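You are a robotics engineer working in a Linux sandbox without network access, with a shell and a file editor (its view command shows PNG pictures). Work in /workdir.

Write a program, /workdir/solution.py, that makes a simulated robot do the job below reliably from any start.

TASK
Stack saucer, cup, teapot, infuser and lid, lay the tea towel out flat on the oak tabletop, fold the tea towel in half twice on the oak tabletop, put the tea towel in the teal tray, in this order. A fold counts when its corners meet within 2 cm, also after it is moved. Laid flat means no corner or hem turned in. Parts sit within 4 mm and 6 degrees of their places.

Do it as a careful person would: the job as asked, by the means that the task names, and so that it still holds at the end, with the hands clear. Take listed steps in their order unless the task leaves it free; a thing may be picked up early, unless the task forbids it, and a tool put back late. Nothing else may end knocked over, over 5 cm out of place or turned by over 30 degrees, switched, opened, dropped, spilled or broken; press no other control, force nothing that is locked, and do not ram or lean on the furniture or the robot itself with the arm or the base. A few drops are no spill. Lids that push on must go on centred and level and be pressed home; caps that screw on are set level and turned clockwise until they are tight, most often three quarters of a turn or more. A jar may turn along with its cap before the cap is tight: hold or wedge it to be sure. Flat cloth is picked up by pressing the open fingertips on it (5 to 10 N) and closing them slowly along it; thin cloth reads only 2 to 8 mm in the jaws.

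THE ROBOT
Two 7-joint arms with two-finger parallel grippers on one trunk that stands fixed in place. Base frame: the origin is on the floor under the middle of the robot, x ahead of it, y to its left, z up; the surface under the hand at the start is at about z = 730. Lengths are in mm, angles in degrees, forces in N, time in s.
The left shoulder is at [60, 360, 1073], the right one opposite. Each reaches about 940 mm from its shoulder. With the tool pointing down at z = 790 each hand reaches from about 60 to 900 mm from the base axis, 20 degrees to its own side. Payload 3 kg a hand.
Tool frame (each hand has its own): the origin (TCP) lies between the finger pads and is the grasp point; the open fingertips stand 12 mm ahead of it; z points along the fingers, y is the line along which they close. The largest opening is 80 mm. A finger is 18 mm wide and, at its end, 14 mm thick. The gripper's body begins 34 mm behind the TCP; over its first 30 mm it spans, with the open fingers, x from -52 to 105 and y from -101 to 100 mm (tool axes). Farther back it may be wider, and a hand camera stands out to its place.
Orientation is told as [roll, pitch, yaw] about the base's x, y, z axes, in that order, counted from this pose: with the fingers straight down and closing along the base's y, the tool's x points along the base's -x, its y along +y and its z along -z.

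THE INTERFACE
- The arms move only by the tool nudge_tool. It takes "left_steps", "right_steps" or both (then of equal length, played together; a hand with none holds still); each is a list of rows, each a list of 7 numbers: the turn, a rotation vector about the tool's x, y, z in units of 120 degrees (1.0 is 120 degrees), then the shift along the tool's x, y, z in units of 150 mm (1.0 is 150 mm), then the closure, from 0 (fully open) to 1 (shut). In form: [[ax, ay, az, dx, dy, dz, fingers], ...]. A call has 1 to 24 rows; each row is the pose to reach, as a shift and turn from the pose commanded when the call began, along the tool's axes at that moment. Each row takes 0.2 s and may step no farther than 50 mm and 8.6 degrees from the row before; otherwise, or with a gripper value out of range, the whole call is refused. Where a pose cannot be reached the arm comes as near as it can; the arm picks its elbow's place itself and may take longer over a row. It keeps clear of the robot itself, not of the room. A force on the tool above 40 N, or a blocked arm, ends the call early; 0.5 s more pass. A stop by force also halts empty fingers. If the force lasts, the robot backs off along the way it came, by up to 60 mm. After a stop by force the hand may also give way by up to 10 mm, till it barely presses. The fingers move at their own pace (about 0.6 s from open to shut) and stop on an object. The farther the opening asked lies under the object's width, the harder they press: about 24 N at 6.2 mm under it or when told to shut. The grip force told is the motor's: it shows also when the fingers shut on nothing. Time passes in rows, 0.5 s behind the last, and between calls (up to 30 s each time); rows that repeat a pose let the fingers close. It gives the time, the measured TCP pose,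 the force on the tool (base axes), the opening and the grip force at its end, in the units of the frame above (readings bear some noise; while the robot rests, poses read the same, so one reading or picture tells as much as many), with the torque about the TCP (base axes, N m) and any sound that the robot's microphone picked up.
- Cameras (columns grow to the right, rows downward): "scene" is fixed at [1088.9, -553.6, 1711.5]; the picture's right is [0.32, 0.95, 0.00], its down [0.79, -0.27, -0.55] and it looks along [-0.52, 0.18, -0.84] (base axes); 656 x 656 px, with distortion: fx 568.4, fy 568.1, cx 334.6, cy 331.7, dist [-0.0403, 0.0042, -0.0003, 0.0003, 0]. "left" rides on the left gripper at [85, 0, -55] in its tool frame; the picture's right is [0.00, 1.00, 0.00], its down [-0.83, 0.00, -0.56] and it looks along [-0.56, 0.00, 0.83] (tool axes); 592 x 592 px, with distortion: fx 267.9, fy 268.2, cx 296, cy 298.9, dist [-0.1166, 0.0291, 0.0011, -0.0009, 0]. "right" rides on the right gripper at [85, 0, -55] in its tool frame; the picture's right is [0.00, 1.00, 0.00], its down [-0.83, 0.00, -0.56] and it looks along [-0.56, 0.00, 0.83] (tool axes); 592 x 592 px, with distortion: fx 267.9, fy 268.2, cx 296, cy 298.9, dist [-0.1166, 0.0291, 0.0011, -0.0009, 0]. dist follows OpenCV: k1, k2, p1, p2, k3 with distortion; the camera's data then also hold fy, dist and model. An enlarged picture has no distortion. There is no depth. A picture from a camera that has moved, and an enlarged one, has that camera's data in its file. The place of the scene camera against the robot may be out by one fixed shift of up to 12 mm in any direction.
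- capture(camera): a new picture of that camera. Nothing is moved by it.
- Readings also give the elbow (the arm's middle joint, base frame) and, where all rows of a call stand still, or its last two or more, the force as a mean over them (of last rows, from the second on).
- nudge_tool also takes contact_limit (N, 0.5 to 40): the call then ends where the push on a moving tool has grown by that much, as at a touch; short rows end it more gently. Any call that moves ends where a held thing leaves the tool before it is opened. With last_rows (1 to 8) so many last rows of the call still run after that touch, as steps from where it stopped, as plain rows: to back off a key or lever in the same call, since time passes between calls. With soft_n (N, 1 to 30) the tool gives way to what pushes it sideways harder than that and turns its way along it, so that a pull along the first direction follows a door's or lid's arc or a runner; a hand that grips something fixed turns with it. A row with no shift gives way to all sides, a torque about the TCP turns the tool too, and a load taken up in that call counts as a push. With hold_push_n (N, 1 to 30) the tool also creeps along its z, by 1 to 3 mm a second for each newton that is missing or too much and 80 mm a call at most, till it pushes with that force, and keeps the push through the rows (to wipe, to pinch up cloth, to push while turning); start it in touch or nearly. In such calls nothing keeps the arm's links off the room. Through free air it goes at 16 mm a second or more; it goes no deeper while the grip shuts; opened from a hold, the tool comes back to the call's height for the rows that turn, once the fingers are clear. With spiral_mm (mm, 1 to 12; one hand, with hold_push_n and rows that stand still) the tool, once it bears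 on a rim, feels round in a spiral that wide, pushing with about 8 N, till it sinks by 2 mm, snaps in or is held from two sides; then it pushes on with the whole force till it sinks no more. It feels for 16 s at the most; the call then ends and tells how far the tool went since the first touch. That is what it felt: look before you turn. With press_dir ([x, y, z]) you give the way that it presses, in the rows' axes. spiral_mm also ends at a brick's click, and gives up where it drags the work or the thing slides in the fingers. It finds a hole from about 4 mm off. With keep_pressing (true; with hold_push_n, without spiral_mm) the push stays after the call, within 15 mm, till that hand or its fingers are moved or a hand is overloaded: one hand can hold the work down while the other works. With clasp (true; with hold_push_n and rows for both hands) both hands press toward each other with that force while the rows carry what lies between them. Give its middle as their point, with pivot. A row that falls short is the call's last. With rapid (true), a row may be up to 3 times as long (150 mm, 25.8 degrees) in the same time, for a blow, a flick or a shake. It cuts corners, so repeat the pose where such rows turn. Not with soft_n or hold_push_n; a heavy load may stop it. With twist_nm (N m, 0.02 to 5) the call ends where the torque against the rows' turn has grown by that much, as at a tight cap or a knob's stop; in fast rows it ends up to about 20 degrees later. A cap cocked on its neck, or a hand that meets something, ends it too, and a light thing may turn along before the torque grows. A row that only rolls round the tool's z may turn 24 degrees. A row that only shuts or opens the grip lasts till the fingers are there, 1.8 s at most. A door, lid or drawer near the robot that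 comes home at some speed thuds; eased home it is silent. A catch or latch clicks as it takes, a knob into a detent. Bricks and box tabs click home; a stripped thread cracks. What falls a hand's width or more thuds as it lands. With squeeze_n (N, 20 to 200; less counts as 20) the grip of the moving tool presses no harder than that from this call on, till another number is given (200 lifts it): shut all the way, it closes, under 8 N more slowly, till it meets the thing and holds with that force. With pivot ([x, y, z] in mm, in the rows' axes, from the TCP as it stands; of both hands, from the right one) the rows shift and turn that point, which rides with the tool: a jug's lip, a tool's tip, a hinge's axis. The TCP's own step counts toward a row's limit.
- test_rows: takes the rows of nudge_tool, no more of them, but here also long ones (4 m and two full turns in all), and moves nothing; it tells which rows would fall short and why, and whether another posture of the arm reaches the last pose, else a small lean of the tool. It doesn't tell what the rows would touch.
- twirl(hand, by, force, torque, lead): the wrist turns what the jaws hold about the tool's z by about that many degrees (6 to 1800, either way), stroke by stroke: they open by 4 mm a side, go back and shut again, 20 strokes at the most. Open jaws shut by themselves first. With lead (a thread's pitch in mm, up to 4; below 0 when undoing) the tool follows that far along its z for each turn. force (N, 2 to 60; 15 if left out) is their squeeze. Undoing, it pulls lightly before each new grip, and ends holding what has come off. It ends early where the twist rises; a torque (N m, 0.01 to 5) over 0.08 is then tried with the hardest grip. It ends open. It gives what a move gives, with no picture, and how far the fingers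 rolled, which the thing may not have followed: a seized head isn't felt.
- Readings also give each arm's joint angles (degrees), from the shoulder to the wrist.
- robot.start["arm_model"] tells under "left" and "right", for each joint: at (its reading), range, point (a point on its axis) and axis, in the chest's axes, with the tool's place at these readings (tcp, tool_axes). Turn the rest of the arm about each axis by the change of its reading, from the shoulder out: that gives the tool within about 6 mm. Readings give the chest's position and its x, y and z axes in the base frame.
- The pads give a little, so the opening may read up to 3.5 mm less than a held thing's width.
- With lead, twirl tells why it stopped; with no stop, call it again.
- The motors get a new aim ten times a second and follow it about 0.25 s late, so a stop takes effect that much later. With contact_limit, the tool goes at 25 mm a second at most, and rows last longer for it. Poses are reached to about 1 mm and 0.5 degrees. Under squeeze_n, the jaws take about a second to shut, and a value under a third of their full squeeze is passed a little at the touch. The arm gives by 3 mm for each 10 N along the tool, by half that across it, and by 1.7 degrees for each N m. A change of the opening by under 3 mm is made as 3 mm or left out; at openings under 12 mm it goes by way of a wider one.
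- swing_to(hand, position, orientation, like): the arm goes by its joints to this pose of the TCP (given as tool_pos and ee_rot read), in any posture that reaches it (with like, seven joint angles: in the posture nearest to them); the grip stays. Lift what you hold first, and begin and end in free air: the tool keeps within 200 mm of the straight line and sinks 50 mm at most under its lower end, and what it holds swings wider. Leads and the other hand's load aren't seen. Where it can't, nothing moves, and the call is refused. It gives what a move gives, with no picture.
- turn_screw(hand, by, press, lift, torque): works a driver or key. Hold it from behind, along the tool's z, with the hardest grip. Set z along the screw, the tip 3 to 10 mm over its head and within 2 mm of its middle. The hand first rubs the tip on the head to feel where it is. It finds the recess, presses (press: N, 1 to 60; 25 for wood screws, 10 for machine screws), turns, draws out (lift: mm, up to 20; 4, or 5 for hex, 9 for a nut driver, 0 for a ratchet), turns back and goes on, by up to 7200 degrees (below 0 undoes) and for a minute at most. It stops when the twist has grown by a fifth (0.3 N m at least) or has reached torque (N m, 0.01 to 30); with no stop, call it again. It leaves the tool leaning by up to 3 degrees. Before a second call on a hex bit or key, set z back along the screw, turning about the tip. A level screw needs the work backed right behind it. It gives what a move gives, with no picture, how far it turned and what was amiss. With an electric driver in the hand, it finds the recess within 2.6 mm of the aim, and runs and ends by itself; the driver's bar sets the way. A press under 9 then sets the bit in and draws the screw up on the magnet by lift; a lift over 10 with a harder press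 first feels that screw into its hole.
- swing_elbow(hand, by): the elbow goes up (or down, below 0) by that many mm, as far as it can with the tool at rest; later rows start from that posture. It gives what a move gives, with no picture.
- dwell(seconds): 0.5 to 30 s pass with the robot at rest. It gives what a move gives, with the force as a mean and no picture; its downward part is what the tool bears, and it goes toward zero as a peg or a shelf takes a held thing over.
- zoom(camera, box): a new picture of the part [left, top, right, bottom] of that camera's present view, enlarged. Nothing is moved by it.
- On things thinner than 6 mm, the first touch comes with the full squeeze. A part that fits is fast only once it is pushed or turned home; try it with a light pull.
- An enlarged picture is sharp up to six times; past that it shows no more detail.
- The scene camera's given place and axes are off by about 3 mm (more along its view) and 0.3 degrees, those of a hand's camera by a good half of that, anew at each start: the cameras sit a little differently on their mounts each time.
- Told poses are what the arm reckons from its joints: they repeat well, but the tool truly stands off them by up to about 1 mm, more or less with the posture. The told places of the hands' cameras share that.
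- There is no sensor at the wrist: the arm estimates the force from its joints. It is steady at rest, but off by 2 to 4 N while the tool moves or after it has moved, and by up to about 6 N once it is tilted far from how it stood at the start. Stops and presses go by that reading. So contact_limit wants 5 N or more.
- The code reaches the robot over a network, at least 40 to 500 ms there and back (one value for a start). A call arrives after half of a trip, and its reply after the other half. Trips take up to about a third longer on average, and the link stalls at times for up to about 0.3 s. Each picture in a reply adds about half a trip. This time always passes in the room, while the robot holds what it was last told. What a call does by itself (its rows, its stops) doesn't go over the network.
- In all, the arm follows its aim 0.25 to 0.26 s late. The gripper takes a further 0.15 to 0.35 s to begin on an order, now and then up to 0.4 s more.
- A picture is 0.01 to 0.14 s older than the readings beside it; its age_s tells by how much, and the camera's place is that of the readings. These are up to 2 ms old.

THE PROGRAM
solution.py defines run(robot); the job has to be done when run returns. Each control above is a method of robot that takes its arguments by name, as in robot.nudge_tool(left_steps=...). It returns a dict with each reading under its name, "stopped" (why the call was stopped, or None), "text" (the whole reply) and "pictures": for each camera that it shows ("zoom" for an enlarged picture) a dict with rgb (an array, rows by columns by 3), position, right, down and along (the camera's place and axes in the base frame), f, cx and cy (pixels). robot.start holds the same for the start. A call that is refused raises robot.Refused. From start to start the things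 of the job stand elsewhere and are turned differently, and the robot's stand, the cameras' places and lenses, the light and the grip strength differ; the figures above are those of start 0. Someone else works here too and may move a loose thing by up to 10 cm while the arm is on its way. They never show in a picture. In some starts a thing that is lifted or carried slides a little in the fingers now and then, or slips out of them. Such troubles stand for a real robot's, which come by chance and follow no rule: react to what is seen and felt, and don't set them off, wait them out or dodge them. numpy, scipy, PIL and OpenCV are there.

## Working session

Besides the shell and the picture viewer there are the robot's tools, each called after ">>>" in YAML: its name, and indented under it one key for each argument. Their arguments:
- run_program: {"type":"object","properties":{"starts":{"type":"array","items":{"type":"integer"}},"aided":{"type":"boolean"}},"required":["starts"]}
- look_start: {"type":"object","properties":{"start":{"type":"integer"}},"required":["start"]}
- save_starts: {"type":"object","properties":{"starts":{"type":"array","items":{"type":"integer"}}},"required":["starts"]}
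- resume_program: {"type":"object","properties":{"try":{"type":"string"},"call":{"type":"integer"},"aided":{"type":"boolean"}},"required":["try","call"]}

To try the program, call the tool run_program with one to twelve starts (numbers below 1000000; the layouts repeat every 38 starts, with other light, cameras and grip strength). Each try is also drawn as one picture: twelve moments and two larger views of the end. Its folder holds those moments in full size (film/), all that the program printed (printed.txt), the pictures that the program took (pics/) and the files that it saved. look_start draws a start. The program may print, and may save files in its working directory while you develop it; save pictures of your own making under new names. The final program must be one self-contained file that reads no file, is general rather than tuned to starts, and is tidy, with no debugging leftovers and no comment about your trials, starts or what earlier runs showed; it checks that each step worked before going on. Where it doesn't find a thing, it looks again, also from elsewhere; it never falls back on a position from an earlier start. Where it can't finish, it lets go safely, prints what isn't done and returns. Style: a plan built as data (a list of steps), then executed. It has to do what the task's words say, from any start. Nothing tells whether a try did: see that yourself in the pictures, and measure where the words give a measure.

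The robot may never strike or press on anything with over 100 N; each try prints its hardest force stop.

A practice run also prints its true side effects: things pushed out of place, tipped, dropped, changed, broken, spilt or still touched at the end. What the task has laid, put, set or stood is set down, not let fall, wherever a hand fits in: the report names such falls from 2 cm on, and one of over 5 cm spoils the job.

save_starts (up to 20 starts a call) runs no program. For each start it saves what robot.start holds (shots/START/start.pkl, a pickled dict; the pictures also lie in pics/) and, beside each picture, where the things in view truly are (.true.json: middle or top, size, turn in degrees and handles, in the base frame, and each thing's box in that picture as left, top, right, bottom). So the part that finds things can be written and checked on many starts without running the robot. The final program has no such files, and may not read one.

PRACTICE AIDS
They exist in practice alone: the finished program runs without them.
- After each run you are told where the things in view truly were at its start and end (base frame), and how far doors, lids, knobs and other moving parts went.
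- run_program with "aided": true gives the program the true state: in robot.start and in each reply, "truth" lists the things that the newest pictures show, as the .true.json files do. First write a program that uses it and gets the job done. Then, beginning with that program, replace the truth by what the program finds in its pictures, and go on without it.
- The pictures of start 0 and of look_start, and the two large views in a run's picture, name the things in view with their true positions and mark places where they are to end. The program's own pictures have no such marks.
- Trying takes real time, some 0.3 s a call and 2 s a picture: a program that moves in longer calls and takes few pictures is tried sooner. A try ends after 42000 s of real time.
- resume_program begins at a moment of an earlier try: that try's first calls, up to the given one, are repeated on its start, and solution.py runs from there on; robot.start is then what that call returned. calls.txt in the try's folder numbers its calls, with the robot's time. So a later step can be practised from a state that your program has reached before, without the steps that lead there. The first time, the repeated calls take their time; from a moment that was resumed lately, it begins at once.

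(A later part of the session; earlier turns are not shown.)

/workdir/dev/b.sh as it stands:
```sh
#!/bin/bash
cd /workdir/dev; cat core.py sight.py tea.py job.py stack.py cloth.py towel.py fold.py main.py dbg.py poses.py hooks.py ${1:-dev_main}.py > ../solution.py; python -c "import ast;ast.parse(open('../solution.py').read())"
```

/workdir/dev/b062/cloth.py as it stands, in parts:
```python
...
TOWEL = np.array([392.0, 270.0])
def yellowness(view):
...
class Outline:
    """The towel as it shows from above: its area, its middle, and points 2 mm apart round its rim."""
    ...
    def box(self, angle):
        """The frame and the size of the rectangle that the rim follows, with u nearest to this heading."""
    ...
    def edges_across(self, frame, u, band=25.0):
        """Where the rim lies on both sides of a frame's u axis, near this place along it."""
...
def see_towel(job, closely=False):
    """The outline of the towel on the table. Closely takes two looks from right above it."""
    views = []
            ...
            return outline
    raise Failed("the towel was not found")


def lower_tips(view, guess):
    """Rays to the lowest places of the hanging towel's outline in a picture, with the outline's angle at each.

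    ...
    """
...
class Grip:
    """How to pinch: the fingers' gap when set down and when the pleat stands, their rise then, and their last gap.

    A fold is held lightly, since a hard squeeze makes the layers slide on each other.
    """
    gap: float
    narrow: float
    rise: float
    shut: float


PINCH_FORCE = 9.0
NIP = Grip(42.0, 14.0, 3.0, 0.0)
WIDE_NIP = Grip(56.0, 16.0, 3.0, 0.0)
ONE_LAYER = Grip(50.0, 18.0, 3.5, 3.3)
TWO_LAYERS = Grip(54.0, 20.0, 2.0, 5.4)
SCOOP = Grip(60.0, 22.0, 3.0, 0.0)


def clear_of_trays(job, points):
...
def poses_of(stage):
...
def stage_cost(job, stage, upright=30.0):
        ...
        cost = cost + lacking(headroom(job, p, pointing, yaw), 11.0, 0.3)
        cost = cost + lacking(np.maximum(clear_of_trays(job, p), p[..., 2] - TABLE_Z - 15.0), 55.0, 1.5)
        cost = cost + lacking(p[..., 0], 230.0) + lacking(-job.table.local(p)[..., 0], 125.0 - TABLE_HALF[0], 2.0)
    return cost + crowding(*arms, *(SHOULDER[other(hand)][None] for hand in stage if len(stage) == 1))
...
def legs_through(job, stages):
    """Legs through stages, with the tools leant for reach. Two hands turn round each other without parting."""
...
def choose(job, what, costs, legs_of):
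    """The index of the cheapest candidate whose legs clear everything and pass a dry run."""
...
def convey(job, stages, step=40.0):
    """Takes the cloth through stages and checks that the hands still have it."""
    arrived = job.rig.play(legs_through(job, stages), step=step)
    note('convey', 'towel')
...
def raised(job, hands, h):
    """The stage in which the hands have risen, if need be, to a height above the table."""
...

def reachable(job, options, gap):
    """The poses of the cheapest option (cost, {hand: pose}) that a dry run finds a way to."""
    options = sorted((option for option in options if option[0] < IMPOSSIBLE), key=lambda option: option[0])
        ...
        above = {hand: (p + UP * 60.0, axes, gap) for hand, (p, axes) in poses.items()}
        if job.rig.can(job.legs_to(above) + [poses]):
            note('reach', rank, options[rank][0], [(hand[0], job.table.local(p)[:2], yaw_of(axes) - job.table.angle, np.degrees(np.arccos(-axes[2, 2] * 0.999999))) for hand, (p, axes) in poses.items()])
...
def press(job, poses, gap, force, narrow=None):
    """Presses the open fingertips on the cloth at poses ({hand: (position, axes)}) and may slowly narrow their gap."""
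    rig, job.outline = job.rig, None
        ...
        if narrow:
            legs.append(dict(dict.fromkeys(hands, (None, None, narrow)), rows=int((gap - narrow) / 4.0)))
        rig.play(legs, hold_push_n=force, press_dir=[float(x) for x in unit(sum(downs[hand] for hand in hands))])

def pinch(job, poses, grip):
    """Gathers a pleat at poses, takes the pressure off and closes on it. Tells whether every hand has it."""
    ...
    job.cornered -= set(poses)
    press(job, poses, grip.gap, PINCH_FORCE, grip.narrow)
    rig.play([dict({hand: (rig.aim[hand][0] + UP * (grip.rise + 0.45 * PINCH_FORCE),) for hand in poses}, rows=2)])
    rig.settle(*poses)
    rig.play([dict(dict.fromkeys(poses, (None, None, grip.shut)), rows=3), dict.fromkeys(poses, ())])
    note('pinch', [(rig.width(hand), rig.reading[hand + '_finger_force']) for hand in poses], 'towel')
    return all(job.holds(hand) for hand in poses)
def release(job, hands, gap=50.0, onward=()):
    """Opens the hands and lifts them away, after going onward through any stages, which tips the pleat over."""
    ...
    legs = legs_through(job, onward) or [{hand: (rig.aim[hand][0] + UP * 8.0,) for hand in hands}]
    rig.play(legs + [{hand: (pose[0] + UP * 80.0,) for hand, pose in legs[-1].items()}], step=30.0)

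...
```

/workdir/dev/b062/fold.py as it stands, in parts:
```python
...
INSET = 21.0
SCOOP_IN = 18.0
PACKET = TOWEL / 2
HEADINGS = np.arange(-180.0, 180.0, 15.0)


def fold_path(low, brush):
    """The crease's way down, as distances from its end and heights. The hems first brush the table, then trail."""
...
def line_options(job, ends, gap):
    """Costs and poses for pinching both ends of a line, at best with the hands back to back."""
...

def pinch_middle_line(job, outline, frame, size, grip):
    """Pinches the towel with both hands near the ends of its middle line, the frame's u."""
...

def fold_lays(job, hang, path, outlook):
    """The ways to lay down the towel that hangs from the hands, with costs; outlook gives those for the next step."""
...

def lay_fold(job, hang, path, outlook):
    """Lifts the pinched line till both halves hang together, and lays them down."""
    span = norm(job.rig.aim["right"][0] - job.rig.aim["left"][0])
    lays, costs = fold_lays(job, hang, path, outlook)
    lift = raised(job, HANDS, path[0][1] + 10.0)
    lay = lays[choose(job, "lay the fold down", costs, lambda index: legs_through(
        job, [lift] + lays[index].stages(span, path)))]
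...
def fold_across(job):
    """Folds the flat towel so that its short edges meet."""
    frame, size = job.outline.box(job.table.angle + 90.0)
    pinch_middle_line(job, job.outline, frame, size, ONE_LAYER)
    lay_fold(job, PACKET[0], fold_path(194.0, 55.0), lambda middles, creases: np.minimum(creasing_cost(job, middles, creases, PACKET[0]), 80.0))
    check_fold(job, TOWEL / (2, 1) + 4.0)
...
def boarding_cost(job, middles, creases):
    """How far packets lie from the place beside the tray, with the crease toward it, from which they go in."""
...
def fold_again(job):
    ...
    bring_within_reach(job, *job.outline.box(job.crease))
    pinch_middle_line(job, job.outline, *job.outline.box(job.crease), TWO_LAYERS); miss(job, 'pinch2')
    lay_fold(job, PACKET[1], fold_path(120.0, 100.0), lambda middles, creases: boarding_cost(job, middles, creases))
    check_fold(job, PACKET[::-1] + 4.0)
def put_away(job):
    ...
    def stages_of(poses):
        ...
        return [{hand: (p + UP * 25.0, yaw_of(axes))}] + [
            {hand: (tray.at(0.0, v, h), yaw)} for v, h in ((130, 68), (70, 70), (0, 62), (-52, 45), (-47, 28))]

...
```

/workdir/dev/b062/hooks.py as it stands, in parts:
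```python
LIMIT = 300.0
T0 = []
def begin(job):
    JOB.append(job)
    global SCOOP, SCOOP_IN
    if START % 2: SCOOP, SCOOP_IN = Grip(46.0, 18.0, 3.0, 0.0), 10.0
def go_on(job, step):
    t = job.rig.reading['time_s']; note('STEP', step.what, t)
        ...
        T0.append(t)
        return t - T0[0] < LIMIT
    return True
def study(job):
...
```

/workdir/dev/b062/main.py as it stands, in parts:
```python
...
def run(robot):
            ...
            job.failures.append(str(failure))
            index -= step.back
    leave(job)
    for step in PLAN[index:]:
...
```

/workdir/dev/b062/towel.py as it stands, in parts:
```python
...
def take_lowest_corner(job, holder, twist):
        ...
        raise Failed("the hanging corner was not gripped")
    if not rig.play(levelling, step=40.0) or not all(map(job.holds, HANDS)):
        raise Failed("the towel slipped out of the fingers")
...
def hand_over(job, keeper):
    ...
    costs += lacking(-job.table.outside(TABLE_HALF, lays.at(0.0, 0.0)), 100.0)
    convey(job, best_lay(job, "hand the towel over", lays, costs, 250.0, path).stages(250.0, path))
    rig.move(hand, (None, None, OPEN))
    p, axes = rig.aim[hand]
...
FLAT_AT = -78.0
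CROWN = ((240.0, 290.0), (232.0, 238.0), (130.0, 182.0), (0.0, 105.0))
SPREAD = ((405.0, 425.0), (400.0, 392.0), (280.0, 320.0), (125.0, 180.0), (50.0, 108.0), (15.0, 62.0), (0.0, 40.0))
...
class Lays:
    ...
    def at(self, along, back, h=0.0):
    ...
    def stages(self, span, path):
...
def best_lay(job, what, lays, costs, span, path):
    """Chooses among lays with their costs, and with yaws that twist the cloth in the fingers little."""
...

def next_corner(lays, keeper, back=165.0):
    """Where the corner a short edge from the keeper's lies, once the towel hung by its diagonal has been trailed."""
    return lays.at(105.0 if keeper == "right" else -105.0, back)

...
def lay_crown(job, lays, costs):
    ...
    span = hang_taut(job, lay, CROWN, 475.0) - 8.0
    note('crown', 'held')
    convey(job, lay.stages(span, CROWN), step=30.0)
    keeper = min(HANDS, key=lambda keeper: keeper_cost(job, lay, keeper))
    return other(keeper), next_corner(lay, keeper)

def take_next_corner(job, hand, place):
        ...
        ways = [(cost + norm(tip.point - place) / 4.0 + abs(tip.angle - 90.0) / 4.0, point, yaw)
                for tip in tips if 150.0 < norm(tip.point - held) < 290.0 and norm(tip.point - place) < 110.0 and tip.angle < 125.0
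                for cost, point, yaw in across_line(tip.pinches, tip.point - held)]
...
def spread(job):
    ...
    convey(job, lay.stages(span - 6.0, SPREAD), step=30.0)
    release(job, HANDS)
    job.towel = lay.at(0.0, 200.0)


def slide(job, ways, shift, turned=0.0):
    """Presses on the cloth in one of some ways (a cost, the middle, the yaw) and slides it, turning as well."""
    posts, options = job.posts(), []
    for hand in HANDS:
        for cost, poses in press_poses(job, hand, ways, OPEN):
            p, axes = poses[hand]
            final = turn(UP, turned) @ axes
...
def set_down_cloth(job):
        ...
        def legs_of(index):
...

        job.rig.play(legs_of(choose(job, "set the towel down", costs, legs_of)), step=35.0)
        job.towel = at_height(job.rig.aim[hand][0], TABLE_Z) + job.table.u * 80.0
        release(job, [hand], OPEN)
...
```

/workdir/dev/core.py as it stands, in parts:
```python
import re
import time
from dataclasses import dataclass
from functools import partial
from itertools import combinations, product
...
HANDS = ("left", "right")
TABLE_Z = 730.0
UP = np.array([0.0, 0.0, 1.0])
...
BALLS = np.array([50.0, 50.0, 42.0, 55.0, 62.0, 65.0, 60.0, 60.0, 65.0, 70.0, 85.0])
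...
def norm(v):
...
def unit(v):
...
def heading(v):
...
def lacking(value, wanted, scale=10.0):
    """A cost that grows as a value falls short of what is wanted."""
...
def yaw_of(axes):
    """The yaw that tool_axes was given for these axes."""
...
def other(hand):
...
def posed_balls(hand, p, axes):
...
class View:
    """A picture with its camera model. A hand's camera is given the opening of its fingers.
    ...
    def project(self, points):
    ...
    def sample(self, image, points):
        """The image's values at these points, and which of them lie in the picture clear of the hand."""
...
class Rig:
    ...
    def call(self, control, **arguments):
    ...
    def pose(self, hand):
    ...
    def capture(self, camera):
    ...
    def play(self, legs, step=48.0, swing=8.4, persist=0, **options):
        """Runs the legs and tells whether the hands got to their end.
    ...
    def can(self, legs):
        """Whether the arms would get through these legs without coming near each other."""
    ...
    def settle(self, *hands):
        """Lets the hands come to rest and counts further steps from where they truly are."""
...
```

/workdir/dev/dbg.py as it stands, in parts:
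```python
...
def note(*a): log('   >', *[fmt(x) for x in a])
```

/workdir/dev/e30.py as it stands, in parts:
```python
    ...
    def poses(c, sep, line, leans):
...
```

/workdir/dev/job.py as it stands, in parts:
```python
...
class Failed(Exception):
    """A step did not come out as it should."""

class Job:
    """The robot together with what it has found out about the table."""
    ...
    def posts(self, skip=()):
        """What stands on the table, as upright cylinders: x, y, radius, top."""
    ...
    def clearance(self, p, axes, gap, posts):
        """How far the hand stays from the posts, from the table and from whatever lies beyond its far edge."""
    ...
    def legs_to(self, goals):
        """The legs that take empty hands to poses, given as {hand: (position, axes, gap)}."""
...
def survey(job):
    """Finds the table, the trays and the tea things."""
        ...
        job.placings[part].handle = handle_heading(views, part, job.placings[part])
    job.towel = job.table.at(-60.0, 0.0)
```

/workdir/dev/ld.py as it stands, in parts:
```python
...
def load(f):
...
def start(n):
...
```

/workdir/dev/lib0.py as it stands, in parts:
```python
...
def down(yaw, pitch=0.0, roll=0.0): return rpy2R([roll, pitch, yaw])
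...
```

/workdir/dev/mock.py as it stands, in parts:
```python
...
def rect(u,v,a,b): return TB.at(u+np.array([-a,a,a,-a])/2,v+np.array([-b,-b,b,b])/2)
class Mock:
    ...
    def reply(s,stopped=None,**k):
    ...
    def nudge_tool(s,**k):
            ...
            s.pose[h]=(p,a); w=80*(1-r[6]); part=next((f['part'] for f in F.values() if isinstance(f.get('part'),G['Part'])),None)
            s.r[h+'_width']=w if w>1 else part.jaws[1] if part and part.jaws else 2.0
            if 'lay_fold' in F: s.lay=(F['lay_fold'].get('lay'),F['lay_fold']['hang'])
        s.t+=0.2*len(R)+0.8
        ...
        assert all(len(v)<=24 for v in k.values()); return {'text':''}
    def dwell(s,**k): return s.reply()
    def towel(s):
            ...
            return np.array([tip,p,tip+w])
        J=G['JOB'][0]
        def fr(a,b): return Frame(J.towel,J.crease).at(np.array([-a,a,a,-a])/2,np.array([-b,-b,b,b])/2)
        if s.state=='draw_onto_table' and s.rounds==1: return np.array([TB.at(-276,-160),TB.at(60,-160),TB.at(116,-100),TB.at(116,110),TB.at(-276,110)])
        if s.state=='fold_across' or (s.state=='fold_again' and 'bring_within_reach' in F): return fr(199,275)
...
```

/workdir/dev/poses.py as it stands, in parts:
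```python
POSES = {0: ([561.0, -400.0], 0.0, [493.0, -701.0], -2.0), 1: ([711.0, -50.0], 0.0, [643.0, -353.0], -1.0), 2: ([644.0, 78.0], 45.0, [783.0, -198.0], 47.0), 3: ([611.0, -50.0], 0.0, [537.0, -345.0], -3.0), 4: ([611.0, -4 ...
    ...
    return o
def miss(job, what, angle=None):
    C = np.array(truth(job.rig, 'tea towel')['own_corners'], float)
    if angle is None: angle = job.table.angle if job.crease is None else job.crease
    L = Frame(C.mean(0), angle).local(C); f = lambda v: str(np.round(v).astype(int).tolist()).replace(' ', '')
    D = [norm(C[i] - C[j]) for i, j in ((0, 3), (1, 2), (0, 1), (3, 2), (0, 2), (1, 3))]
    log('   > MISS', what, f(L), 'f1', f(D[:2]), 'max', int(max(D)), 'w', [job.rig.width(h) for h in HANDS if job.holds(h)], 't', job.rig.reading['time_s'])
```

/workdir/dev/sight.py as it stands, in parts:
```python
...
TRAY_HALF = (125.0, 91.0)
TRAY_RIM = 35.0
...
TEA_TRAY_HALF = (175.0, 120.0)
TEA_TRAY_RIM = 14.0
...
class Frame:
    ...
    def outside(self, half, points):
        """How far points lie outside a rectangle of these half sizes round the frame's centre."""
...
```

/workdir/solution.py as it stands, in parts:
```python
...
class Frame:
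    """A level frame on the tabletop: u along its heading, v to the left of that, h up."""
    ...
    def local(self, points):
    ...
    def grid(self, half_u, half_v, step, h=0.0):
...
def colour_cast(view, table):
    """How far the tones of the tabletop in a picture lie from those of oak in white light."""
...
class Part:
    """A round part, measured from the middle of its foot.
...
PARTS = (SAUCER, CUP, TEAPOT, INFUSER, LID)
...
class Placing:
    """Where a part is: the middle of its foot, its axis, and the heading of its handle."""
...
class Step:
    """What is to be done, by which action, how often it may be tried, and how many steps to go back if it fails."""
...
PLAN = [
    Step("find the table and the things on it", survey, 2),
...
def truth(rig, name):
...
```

View /workdir/view/a.png

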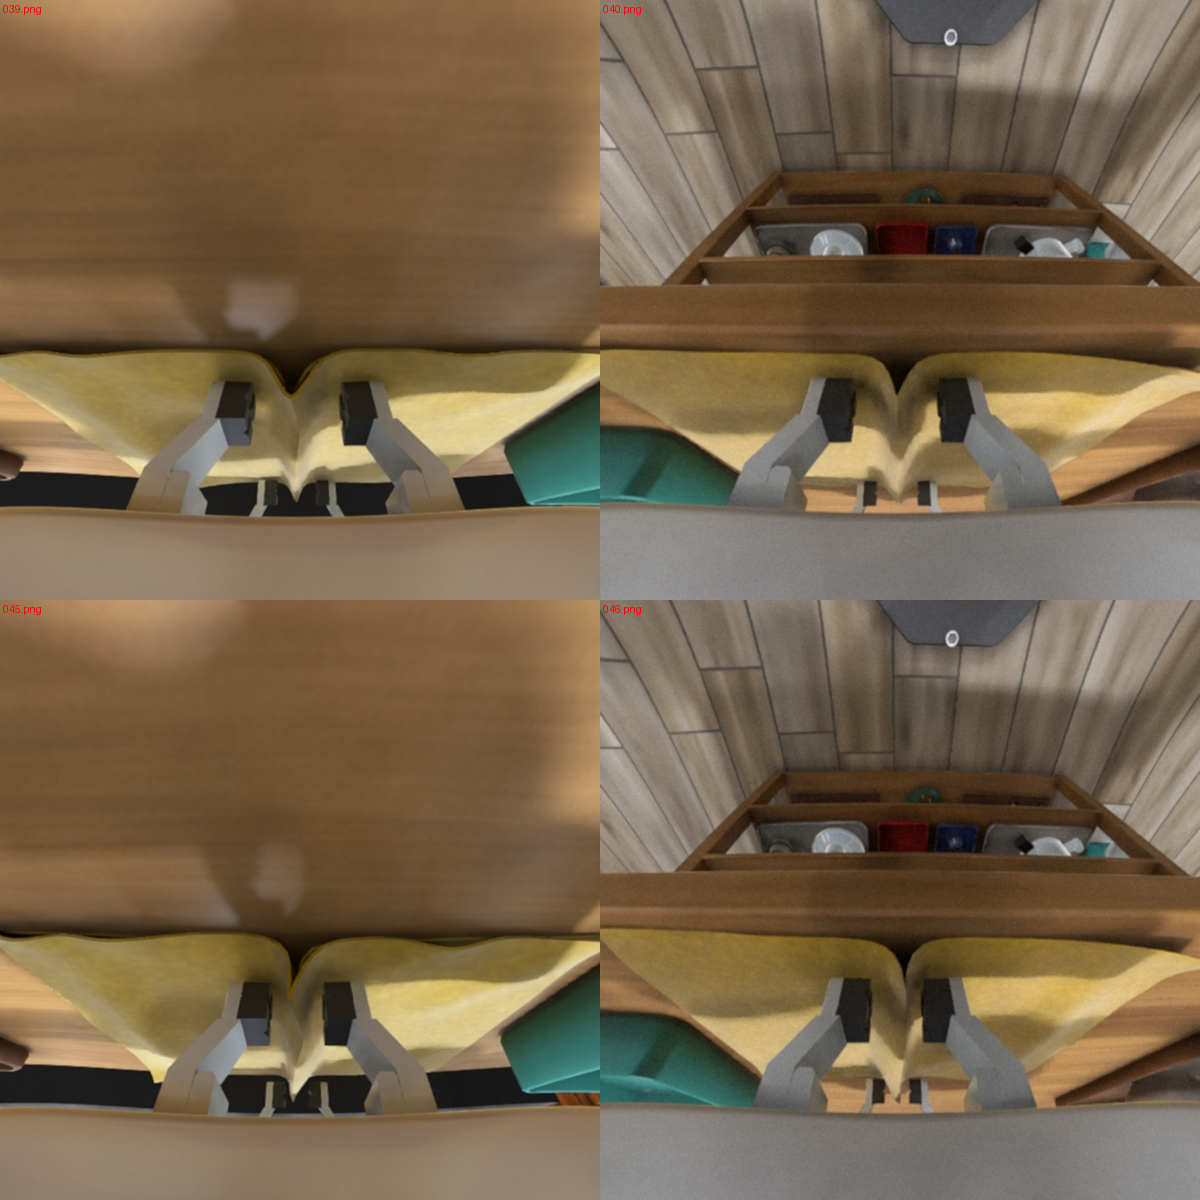

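```bash
cd /workdir/dev; python - <<'E'
import re
def sub(f, a, b, n=1):
    s = open(f).read(); assert s.count(a) >= 1, (f, a); s = s.replace(a, b) if n == 0 else s.replace(a, b, n); open(f, 'w').write(s)
# grips
sub('cloth.py', '''    """How to pinch: the fingers' gap when set down and when the pleat stands, their rise then, and their last gap.

    A fold is held lightly, since a hard squeeze makes the layers slide on each other.
    """
    gap: float
    narrow: float
    rise: float
    shut: float


PINCH_FORCE = 9.0
NIP = Grip(42.0, 14.0, 3.0, 0.0)
WIDE_NIP = Grip(56.0, 16.0, 3.0, 0.0)
ONE_LAYER = Grip(50.0, 18.0, 3.5, 3.3)
TWO_LAYERS = Grip(54.0, 20.0, 2.0, 5.4)
SCOOP = Grip(60.0, 22.0, 3.0, 0.0)
''', '''    """How to pinch: the push, the fingers' gap when set down and when the pleat stands, their rise then, their last gap.

    A fold is held lightly, since a hard squeeze makes the layers slide on each other.
    """
    push: float
    gap: float
    narrow: float
    rise: float
    shut: float


NIP = Grip(9.0, 42.0, 14.0, 3.0, 0.0)
WIDE_NIP = Grip(9.0, 56.0, 16.0, 3.0, 0.0)
ONE_LAYER = Grip(9.0, 50.0, 18.0, 3.5, 3.3)
TWO_LAYERS = Grip(16.0, 54.0, 20.0, 2.0, 1.5)
SCOOP = Grip(9.0, 60.0, 22.0, 3.0, 0.0)
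''')
sub('cloth.py', '''    press(job, poses, grip.gap, PINCH_FORCE, grip.narrow)
    rig.play([dict({hand: (rig.aim[hand][0] + UP * (grip.rise + 0.45 * PINCH_FORCE),) for hand in poses}, rows=2)])
    rig.settle(*poses)
    rig.play([dict(dict.fromkeys(poses, (None, None, grip.shut)), rows=3), dict.fromkeys(poses, ())])
''', '''    press(job, poses, grip.gap, grip.push, grip.narrow)
    note('gathered', 'towel')
    rig.play([dict({hand: (rig.aim[hand][0] + UP * (grip.rise + 0.45 * grip.push),) for hand in poses}, rows=2)], persist=1)
    rig.settle(*poses)
    rig.play([dict(dict.fromkeys(poses, (None, None, grip.shut)), rows=3), dict.fromkeys(poses, ())], persist=2)
''')
sub('cloth.py', '''        rig.play(legs, hold_push_n=force, press_dir''', '''        rig.play(legs, persist=2, hold_push_n=force, press_dir''')
sub('cloth.py', "    arrived = job.rig.play(legs_through(job, stages), step=step)", "    arrived = job.rig.play(legs_through(job, stages), step=step, persist=4)")
sub('cloth.py', '''        cost = cost + lacking(np.maximum(clear_of_trays(job, p), p[..., 2] - TABLE_Z - 15.0), 55.0, 1.5)
''', '''        for frame, half, rim in ((job.tray, TRAY_HALF, TRAY_RIM), (job.tea_tray, TEA_TRAY_HALF, TEA_TRAY_RIM)):
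            cost = cost + lacking(np.maximum(frame.outside(half, p), p[..., 2] - TABLE_Z - rim + 28.0), 55.0, 1.5)
''')
sub('cloth.py', '''def reachable(job, options, gap):
    """The poses of the cheapest option (cost, {hand: pose}) that a dry run finds a way to."""''', '''def reachable(job, options, gap):
    """The poses of the cheapest option (cost, {hand: pose}) that a dry run finds a way to, and up from."""''')
sub('cloth.py', '''        if job.rig.can(job.legs_to(above) + [poses]):''', '''        lifted = poses_of({hand: (p + UP * 140.0, yaw_of(axes)) for hand, (p, axes) in poses.items()})
        if job.rig.can(job.legs_to(above) + [poses, lifted]):''')
sub('cloth.py', '''    rig.play(legs + [{hand: (pose[0] + UP * 80.0,) for hand, pose in legs[-1].items()}], step=30.0)''',
 '''    rig.play(legs + [{hand: (pose[0] + UP * 80.0,) for hand, pose in legs[-1].items()}], step=30.0, persist=2)''')
sub('cloth.py', '''    raise Failed("the towel was not found")''', '''    raise Lost("the towel was not found")''')
sub('job.py', '''class Job:''', '''class Lost(Failed):
    """A thing is nowhere on the table, so trying again is of no use."""


class Job:''')
sub('main.py', '''            index -= step.back
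''', '''            if isinstance(failure, Lost):
                break
            index -= step.back
''')
# crown
sub('towel.py', "CROWN = ((240.0, 290.0), (232.0, 238.0), (130.0, 182.0), (0.0, 105.0))", "CROWN = ((253.0, 290.0), (245.0, 238.0), (135.0, 170.0), (0.0, 62.0))")
sub('towel.py', "def next_corner(lays, keeper, back=165.0):", "def next_corner(lays, keeper, back=165.0):")
sub('towel.py', '105.0 if keeper == "right" else -105.0', '92.0 if keeper == "right" else -92.0')
sub('towel.py', '''if 150.0 < norm(tip.point - held) < 290.0 and norm(tip.point - place) < 110.0 and tip.angle < 125.0''',
 '''if 125.0 < norm(tip.point - held) < 290.0 and norm(tip.point - place) < 125.0''')
sub('towel.py', '''    note('crown', 'held')
''', '''    note('crown', 'held')
    if span > 454.0:
        job.cornered = set(HANDS)
''')
sub('towel.py', '''    convey(job, best_lay(job, "hand the towel over", lays, costs, 250.0, path).stages(250.0, path))
''', '''    with suppress(Failed):
        convey(job, best_lay(job, "hand the towel over", lays, costs, 250.0, path).stages(250.0, path))
''')
sub('core.py', "import time\n", "import time\nfrom contextlib import suppress\n")
sub('towel.py', '''    release(job, HANDS)
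    job.towel = lay.at(0.0, 200.0)
''', '''    job.towel = lay.at(0.0, 200.0)
    share = Outline([job.capture("scene")], job.table).area / TOWEL.prod()
    note('share', share, 'towel')
    if share < 0.6:
        raise Failed("the towel did not open on the table")
    apart = lay.stages(span + 60.0, ((-8.0, 48.0),))
    clear = all(job.clearance(*pose, 50.0, job.posts()) > 15.0 for pose in poses_of(apart[0]).values())
    release(job, HANDS, 50.0, apart * clear)
''')
sub('towel.py', '''        job.rig.play(legs_of(choose(job, "set the towel down", costs, legs_of)), step=35.0)
''', '''        with suppress(Failed):
            job.rig.play(legs_of(choose(job, "set the towel down", costs, legs_of)), step=35.0, persist=4)
''')
sub('towel.py', '''not rig.play(levelling, step=40.0)''', '''not rig.play(levelling, step=40.0, persist=3)''')
E
grep -n "def pooled" -A14 sight.py; grep -n "def colour_cast" -A14 sight.py; grep -n "TRAY_RIM\b.*=\|TEA_TRAY_RIM.*=\|TABLE_HALF =" sight.py tea.py; grep -h "STOP" ../runs/062_start457/log.txt | tail -2 | cut -c150-500
```

```text
57:def pooled(views, images, points):
58-    """The mean of the images at these points over the views that show them, and how many do."""
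59-    samples = [view.sample(image, points) for view, image in zip(views, images)]
60-    count = sum(seen.astype(float) for _, seen in samples)
61-    return sum(values * seen for values, seen in samples) / np.maximum(count, 1), count
62-
63-
64-def outline_contrast(views, images, frame, half, band, sides, h=0.0):
65-    """How much more the images hold just inside these sides of a rectangle than just outside."""
66-    along, depth = np.linspace(-0.85, 0.85, 40)[:, None], np.linspace(0.1, 1.0, 4)[None] * band
67-    contrasts = []
68-    for axis, sign in sides:
69-        offsets = np.array([half[axis] - depth, half[axis] + depth]) * sign
70-        places = (offsets, along * half[1]) if axis == 0 else (along * half[0], offsets)
71-        values, count = pooled(views, images, frame.at(*np.broadcast_arrays(*places), h))
50:def colour_cast(view, table):
51-    """How far the tones of the tabletop in a picture lie from those of oak in white light."""
52-    tones, seen = view.sample(view.tones, table.grid(TABLE_HALF[0] - 30.0, 190.0, 8.0))
53-    tones = tones[seen & (tones[..., 0] > 0.0) & (np.abs(tones[..., 1] - 0.42) < 0.25), :2]
54-    return np.array([*(np.median(tones, 0) - OAK), 0.0], np.float32) if len(tones) > 200 else None
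55-
56-
57-def pooled(views, images, points):
58-    """The mean of the images at these points over the views that show them, and how many do."""
59-    samples = [view.sample(image, points) for view, image in zip(views, images)]
60-    count = sum(seen.astype(float) for _, seen in samples)
61-    return sum(values * seen for values, seen in samples) / np.maximum(count, 1), count
62-
63-
64-def outline_contrast(views, images, frame, half, band, sides, h=0.0):
sight.py:5:TABLE_HALF = (286.0, 420.0)
sight.py:7:TRAY_RIM = 35.0
sight.py:10:TEA_TRAY_RIM = 14.0
0.7] w5.7/3 t=534.2 real=44 STOP stopped in row 13 (right hand): the held thing left the tool; the commanded pose is now the measured one
-2.0, -2.4] w2.7/23 t=573.1 real=58 STOP stopped in row 9 (left hand): the held thing left the tool; the commanded pose is now the measured one
```

```bash
cd /workdir/dev; python - <<'E'
def sub(f, a, b, n=1):
    s = open(f).read(); assert s.count(a) >= 1, (f, a); s = s.replace(a, b) if n == 0 else s.replace(a, b, n); open(f, 'w').write(s)
sub('core.py', 'from dataclasses import dataclass', 'from dataclasses import dataclass, replace')
sub('job.py', '''    job.towel = job.table.at(-60.0, 0.0)
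''', '''    job.capture("scene")
    job.towel = job.table.at(-60.0, 0.0)
''')
sub('cloth.py', 'rows=int((gap - narrow) / 4.0)', 'rows=int(abs(gap - narrow) / 4.0)')
sub('cloth.py', 'and may slowly narrow their gap.', 'and may slowly change their gap.')
s = open('fold.py').read()
a = s.index('def pinch_middle_line'); b = s.index('def fold_lays')
s = s[:a] + '''def pinch_middle_line(job, angle, grip, thickness):
    """Pinches the towel with both hands near the ends of the middle line that runs about along this heading.

    A pleat thinner than it should be lacks a layer: it is smoothed out and made again with a harder push.
    """
    for push in (grip.push, grip.push + 5.0):
        frame, size = job.outline.box(angle)
        reach = size[0] / 2 - INSET
        ends = [frame.at(u, job.outline.edges_across(frame, u * 0.8).mean()) for u in (-reach, reach)]
        note('ends', [job.table.local(e) for e in ends], 'towel')
        poses = reachable(job, line_options(job, ends, grip.gap), grip.gap)
        if pinch(job, poses, replace(grip, push=push)) and min(map(job.rig.width, HANDS)) > thickness:
            return
        miss(job, 'thin')
        release(job, HANDS, grip.narrow)
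        press(job, poses, grip.narrow, push, grip.gap + 6.0)
        release(job, HANDS, grip.gap + 6.0)
        job.outline = see_towel(job, closely=True); miss(job, 'smoothed')
    raise Failed("the towel's middle line was not gripped")


''' + s[b:]
open('fold.py', 'w').write(s)
sub('fold.py', '''    frame, size = job.outline.box(job.table.angle + 90.0)
    pinch_middle_line(job, job.outline, frame, size, ONE_LAYER)
    lay_fold(job, PACKET[0], fold_path(194.0, 55.0), lambda''', '''    pinch_middle_line(job, job.table.angle + 90.0, ONE_LAYER, 1.0)
    lay_fold(job, PACKET[0], fold_path(194.0, 55.0), 0.0, lambda''')
sub('fold.py', '''    pinch_middle_line(job, job.outline, *job.outline.box(job.crease), TWO_LAYERS); miss(job, 'pinch2')
    lay_fold(job, PACKET[1], fold_path(120.0, 100.0), lambda middles, creases: boarding_cost(job, middles, creases))''',
'''    pinch_middle_line(job, job.crease, TWO_LAYERS, 3.3); miss(job, 'pinch2')
    lay_fold(job, PACKET[1], fold_path(120.0, 85.0), TAUT, partial(boarding_cost, job))''')
sub('fold.py', '''def lay_fold(job, hang, path, outlook):
    """Lifts the pinched line till both halves hang together, and lays them down."""
    span = norm(job.rig.aim["right"][0] - job.rig.aim["left"][0])
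    lays, costs = fold_lays(job, hang, path, outlook)
    lift = raised(job, HANDS, path[0][1] + 10.0)
''', '''def lay_fold(job, hang, path, pull, outlook):
    """Lifts the pinched line, pulling it taut by so much, till both halves hang together, and lays them down."""
    line = job.rig.aim["right"][0] - job.rig.aim["left"][0]
    span = norm(line) + pull
    lays, costs = fold_lays(job, hang, path, outlook)
    lift = {hand: (p + unit(line) * side * pull / 2, yaw)
            for side, (hand, (p, yaw)) in zip((-1, 1), raised(job, HANDS, path[0][1] + 5.0).items())}
''')
sub('fold.py', 'SCOOP_IN = 18.0\n', 'SCOOP_IN = 18.0\nTAUT = 3.0\nINTO_TRAY = ((130, 68), (70, 70), (0, 62), (-52, 45), (-47, 28))\n')
sub('fold.py', 'for v, h in ((130, 68), (70, 70), (0, 62), (-52, 45), (-47, 28))]', 'for v, h in INTO_TRAY]')
sub('poses.py', '''def miss(job, what, angle=None):
    C = np.array(truth(job.rig, 'tea towel')['own_corners'], float)
''', '''def miss(job, what, angle=None):
    C = np.array(truth(job.rig, 'tea towel')['own_corners'], float)
    if START >= 0 and 'scene' in job.rig.robot.start['pictures'] and 'Mock' not in str(type(job.rig.robot)):
        x, y = np.clip(View(job.rig.robot.start['pictures']['scene']).project(np.array(truth(job.rig, 'tea towel')['centre'], float)), 85, 570)
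        job.rig.call('zoom', camera='scene', box=[int(x - 80), int(y - 80), int(x + 80), int(y + 80)])
''')
sub('poses.py', "'max', int(max(D)),", "'max', int(max(D)), 'top', int(truth(job.rig, 'tea towel').get('top_z', 0) - 730),")
open('hooks.py', 'w').write(open('hooks.py').read().replace('''    global SCOOP, SCOOP_IN
    if START % 2: SCOOP, SCOOP_IN = Grip(46.0, 18.0, 3.0, 0.0), 10.0
''', '''    global INTO_TRAY
    if START % 2: INTO_TRAY = ((150, 120), (70, 125), (0, 100), (-52, 55), (-47, 28))
''').replace("        return t - T0[0] < LIMIT\n    return True", "        return t - T0[0] < LIMIT and time.time() - WALL < 52 * 60\n    return time.time() - WALL < 75 * 60").replace("T0 = []", "T0 = []\nWALL = time.time()"))
open('c1.py', 'w').write('''
def virtual_stack(job):
    survey(job); z = 4.; tb = job.table; job.placings = {}
    for p in PARTS: job.placings[p] = Placing(tb.at(-176, 230, z), UP, tb.angle); z += p.seat
    job.placings[Part('other', 110., 72., 0, (), ())] = Placing(tb.at(0, 290, 4.), UP)
PLAN[:6] = [Step('survey', virtual_stack, 2)]
''' + open('dev_main.py').read())
s = open('mock.py').read()
s = s.replace("    def dwell(s,**k)", "    def swing_to(s,**k): return s.reply()\n    def dwell(s,**k)")
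s = s.replace("        J=G['JOB'][0]\n", "        J=G['JOB'][0]\n        if 'spread' in F: return rect(-120,G['lane'](J),330,270)\n")
s = s.replace("part.jaws else 2.0", "part.jaws else 2.0\n            if 1<w<2: s.r[h+'_width']=4.3")
open('mock.py', 'w').write(s)
E
./b.sh c1; cd /tmp; cat > /tmp/sc.py <<'E'
import pickle,json,numpy as np
G={'__name__':'sol'}; exec(open('/workdir/solution.py').read(),G); globals().update(G)
for n in range(0,38):
    S=pickle.load(open('/workdir/shots/%d/start.pkl'%n,'rb')); c,a,_,_=POSES[n]; tb=Frame((*c,0),a)
    v=View(S['pictures']['scene']); cast=colour_cast(v,tb); v.tones-=cast
    _,seen=v.sample(v.tones,tb.grid(280,190,10))
    try: o=Outline([v],tb); r='%.2f'%(o.area/TOWEL.prod())
    except Failed as e: r='none'
    print(n,np.round(tb.local(v.origin)).astype(int),'%.2f'%seen.mean(),r,end=' | ' if n%3!=2 else '\n')
E
python /tmp/sc.py; for n in 3 0 9; do python /workdir/dev/mock.py $n & done; wait
```

```text
0 [ 528 -154  982] 1.00 0.27 | 1 [704 257 765] 1.00 0.29 | 2 [ 721 -225  777] 1.00 0.28
3 [ 640 -253  844] 1.00 0.27 | 4 [ 500 -395  910] 1.00 0.21 | 5 [522 467 858] 1.00 0.22
6 [724 150 776] 1.00 0.28 | 7 [ 201 -834  673] 1.00 0.20 | 8 [  556 -1009   829] 1.00 0.30
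9 [358 653 860] 1.00 0.25 | 10 [ 761 -288  672] 1.00 0.26 | 11 [530   0 986] 1.00 0.23
12 [ 554 -478  810] 1.00 0.21 | 13 [ 390 -647  794] 1.00 0.29 | 14 [ 590 -506  756] 1.00 0.29
15 [ 652 -430  728] 1.00 0.32 | 16 [ 582 -413  823] 1.00 0.25 | 17 [746 107 756] 1.00 0.33
18 [ 731 -448 1190] 1.00 0.24 | 19 [ 970 -549  852] 1.00 0.27 | 20 [ 737 -194  758] 1.00 0.29
21 [676 -94 845] 1.00 0.23 | 22 [ 176 -751  788] 1.00 0.24 | 23 [-903 -139  696] 1.00 0.14
24 [  28 -863  657] 1.00 0.22 | 25 [ 726 -325  702] 1.00 0.30 | 26 [787 173 673] 1.00 0.24
27 [667  91 856] 1.00 0.22 | 28 [ 914 -484  975] 1.00 0.23 | 29 [554 567 754] 1.00 0.26
30 [-519 -714  687] 1.00 0.14 | 31 [ 208 -691  847] 1.00 0.25 | 32 [ 509 -307  960] 1.00 0.28
33 [1099 -239  820] 1.00 0.33 | 34 [  98 -663  912] 1.00 0.22 | 35 [ 279 -834 1192] 1.00 0.21
36 [ 370 -388 1003] 1.00 0.27 | 37 [ 656 -687 1101] 1.00 0.26 | Traceback (most recent call last):
  File "solution.py", line 2358, in run
    try: _run(robot)
         ~~~~^^^^^^^
  File "solution.py", line 2239, in run
    begin(job)
    ^^^^^
NameError: name 'begin' is not defined

3 state heap sim s 0 calls 0 cpu 0
Traceback (most recent call last):
  File "solution.py", line 2358, in run
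    try: _run(robot)
         ~~~~^^^^^^^
  File "solution.py", line 2239, in run
    begin(job)
    ^^^^^
NameError: name 'begin' is not defined

0 state heap sim s 0 calls 0 cpu 0
Traceback (most recent call last):
  File "solution.py", line 2358, in run
    try: _run(robot)
         ~~~~^^^^^^^
  File "solution.py", line 2239, in run
    begin(job)
    ^^^^^
NameError: name 'begin' is not defined

9 state heap sim s 0 calls 0 cpu 0
```

```bash
cd /workdir/dev; wc -l hooks.py mock.py c1.py; ls b062; python - <<'E'
s = open('b062/hooks.py').read()
s = s.replace('''    global SCOOP, SCOOP_IN
    if START % 2: SCOOP, SCOOP_IN = Grip(46.0, 18.0, 3.0, 0.0), 10.0
''', '''    global INTO_TRAY
    if START % 2: INTO_TRAY = ((150, 120), (70, 125), (0, 100), (-52, 55), (-47, 28))
''').replace("        return t - T0[0] < LIMIT\n    return True", "        return t - T0[0] < LIMIT and time.time() - WALL < 52 * 60\n    return time.time() - WALL < 75 * 60").replace("T0 = []", "T0 = []\nWALL = time.time()")
open('hooks.py', 'w').write(s)
E
head -16 hooks.py; ./b.sh c1; cd /tmp; for n in 3 0 9; do python /workdir/dev/mock.py $n & done; wait
```

```text
   0 hooks.py
  92 mock.py
  12 c1.py
 104 total
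cloth.py
core.py
fold.py
hooks.py
job.py
main.py
stack.py
towel.py

LIMIT = 300.0
T0 = []
WALL = time.time()
def begin(job):
    JOB.append(job)
    global INTO_TRAY
    if START % 2: INTO_TRAY = ((150, 120), (70, 125), (0, 100), (-52, 55), (-47, 28))
def go_on(job, step):
    t = job.rig.reading['time_s']; note('STEP', step.what, t)
    if step.action is lay_flat:
        T0.append(t)
        return t - T0[0] < LIMIT and time.time() - WALL < 52 * 60
    return time.time() - WALL < 75 * 60
def study(job):
    try:
   > FAILED lay the tea towel out flat a corner or hem of the towel is turned in 151.60
9 state put_away sim s 376 calls 179 cpu 37
   > FAILED lay the tea towel out flat a corner or hem of the towel is turned in 142.20
3 state put_away sim s 332 calls 169 cpu 38
   > FAILED lay the tea towel out flat a corner or hem of the towel is turned in 186.20
0 state put_away sim s 396 calls 207 cpu 40
```

```bash
cd /workdir/dev; python - <<'E'
def sub(f, a, b, n=1):
    s = open(f).read(); assert s.count(a) >= 1, (f, a); s = s.replace(a, b, n); open(f, 'w').write(s)
sub('cloth.py', '''def lower_tips(view, guess):''', '''def covered_share(job, points):
    """The share of these points that the scene camera shows as towel, of those that the arms don't hide."""
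    view = job.capture("scene")
    cover, seen = view.sample(yellowness(view), points)
    for hand in HANDS:
        offsets = posed_balls(hand, *job.rig.aim[hand]) - points[:, None]
        seen &= np.all(norm(np.cross(offsets, unit(view.origin - points)[:, None])) > BALLS + 25.0, -1)
    return np.mean(cover[seen] > 0.5) if seen.mean() > 0.3 else 1.0


def lower_tips(view, guess):''')
sub('towel.py', '''    share = Outline([job.capture("scene")], job.table).area / TOWEL.prod()
''', '''    share = covered_share(job, Frame(job.towel, job.table.angle).grid(150.0, 130.0, 10.0).reshape(-1, 3))
''')
E
./b.sh c1; cd /tmp; for n in 23 0; do python /workdir/dev/mock.py $n -v | grep -E "share|FAILED|Trace|state" & done; wait; cd /workdir
```

```text
   > share 1.00 TRUE[[-178,4,1],[-214,-83,23],[-200,-10,36],[2,84,1]] 0.3
   > FAILED lay the tea towel out flat a corner or hem of the towel is turned in 162.20
   > share 1.00 TRUE[[-178,4,1],[-214,-83,23],[-200,-10,36],[2,84,1]] 0.3
23 state put_away sim s 387 calls 183 cpu 24
   > share 1.00 TRUE[[-73,0,7],[-113,-64,1],[-33,-48,28],[109,95,1]] 0.26
   > FAILED lay the tea towel out flat a corner or hem of the towel is turned in 186.20
   > share 1.00 TRUE[[-73,0,7],[-113,-64,1],[-33,-48,28],[109,95,1]] 0.26
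0 state put_away sim s 396 calls 207 cpu 27
```

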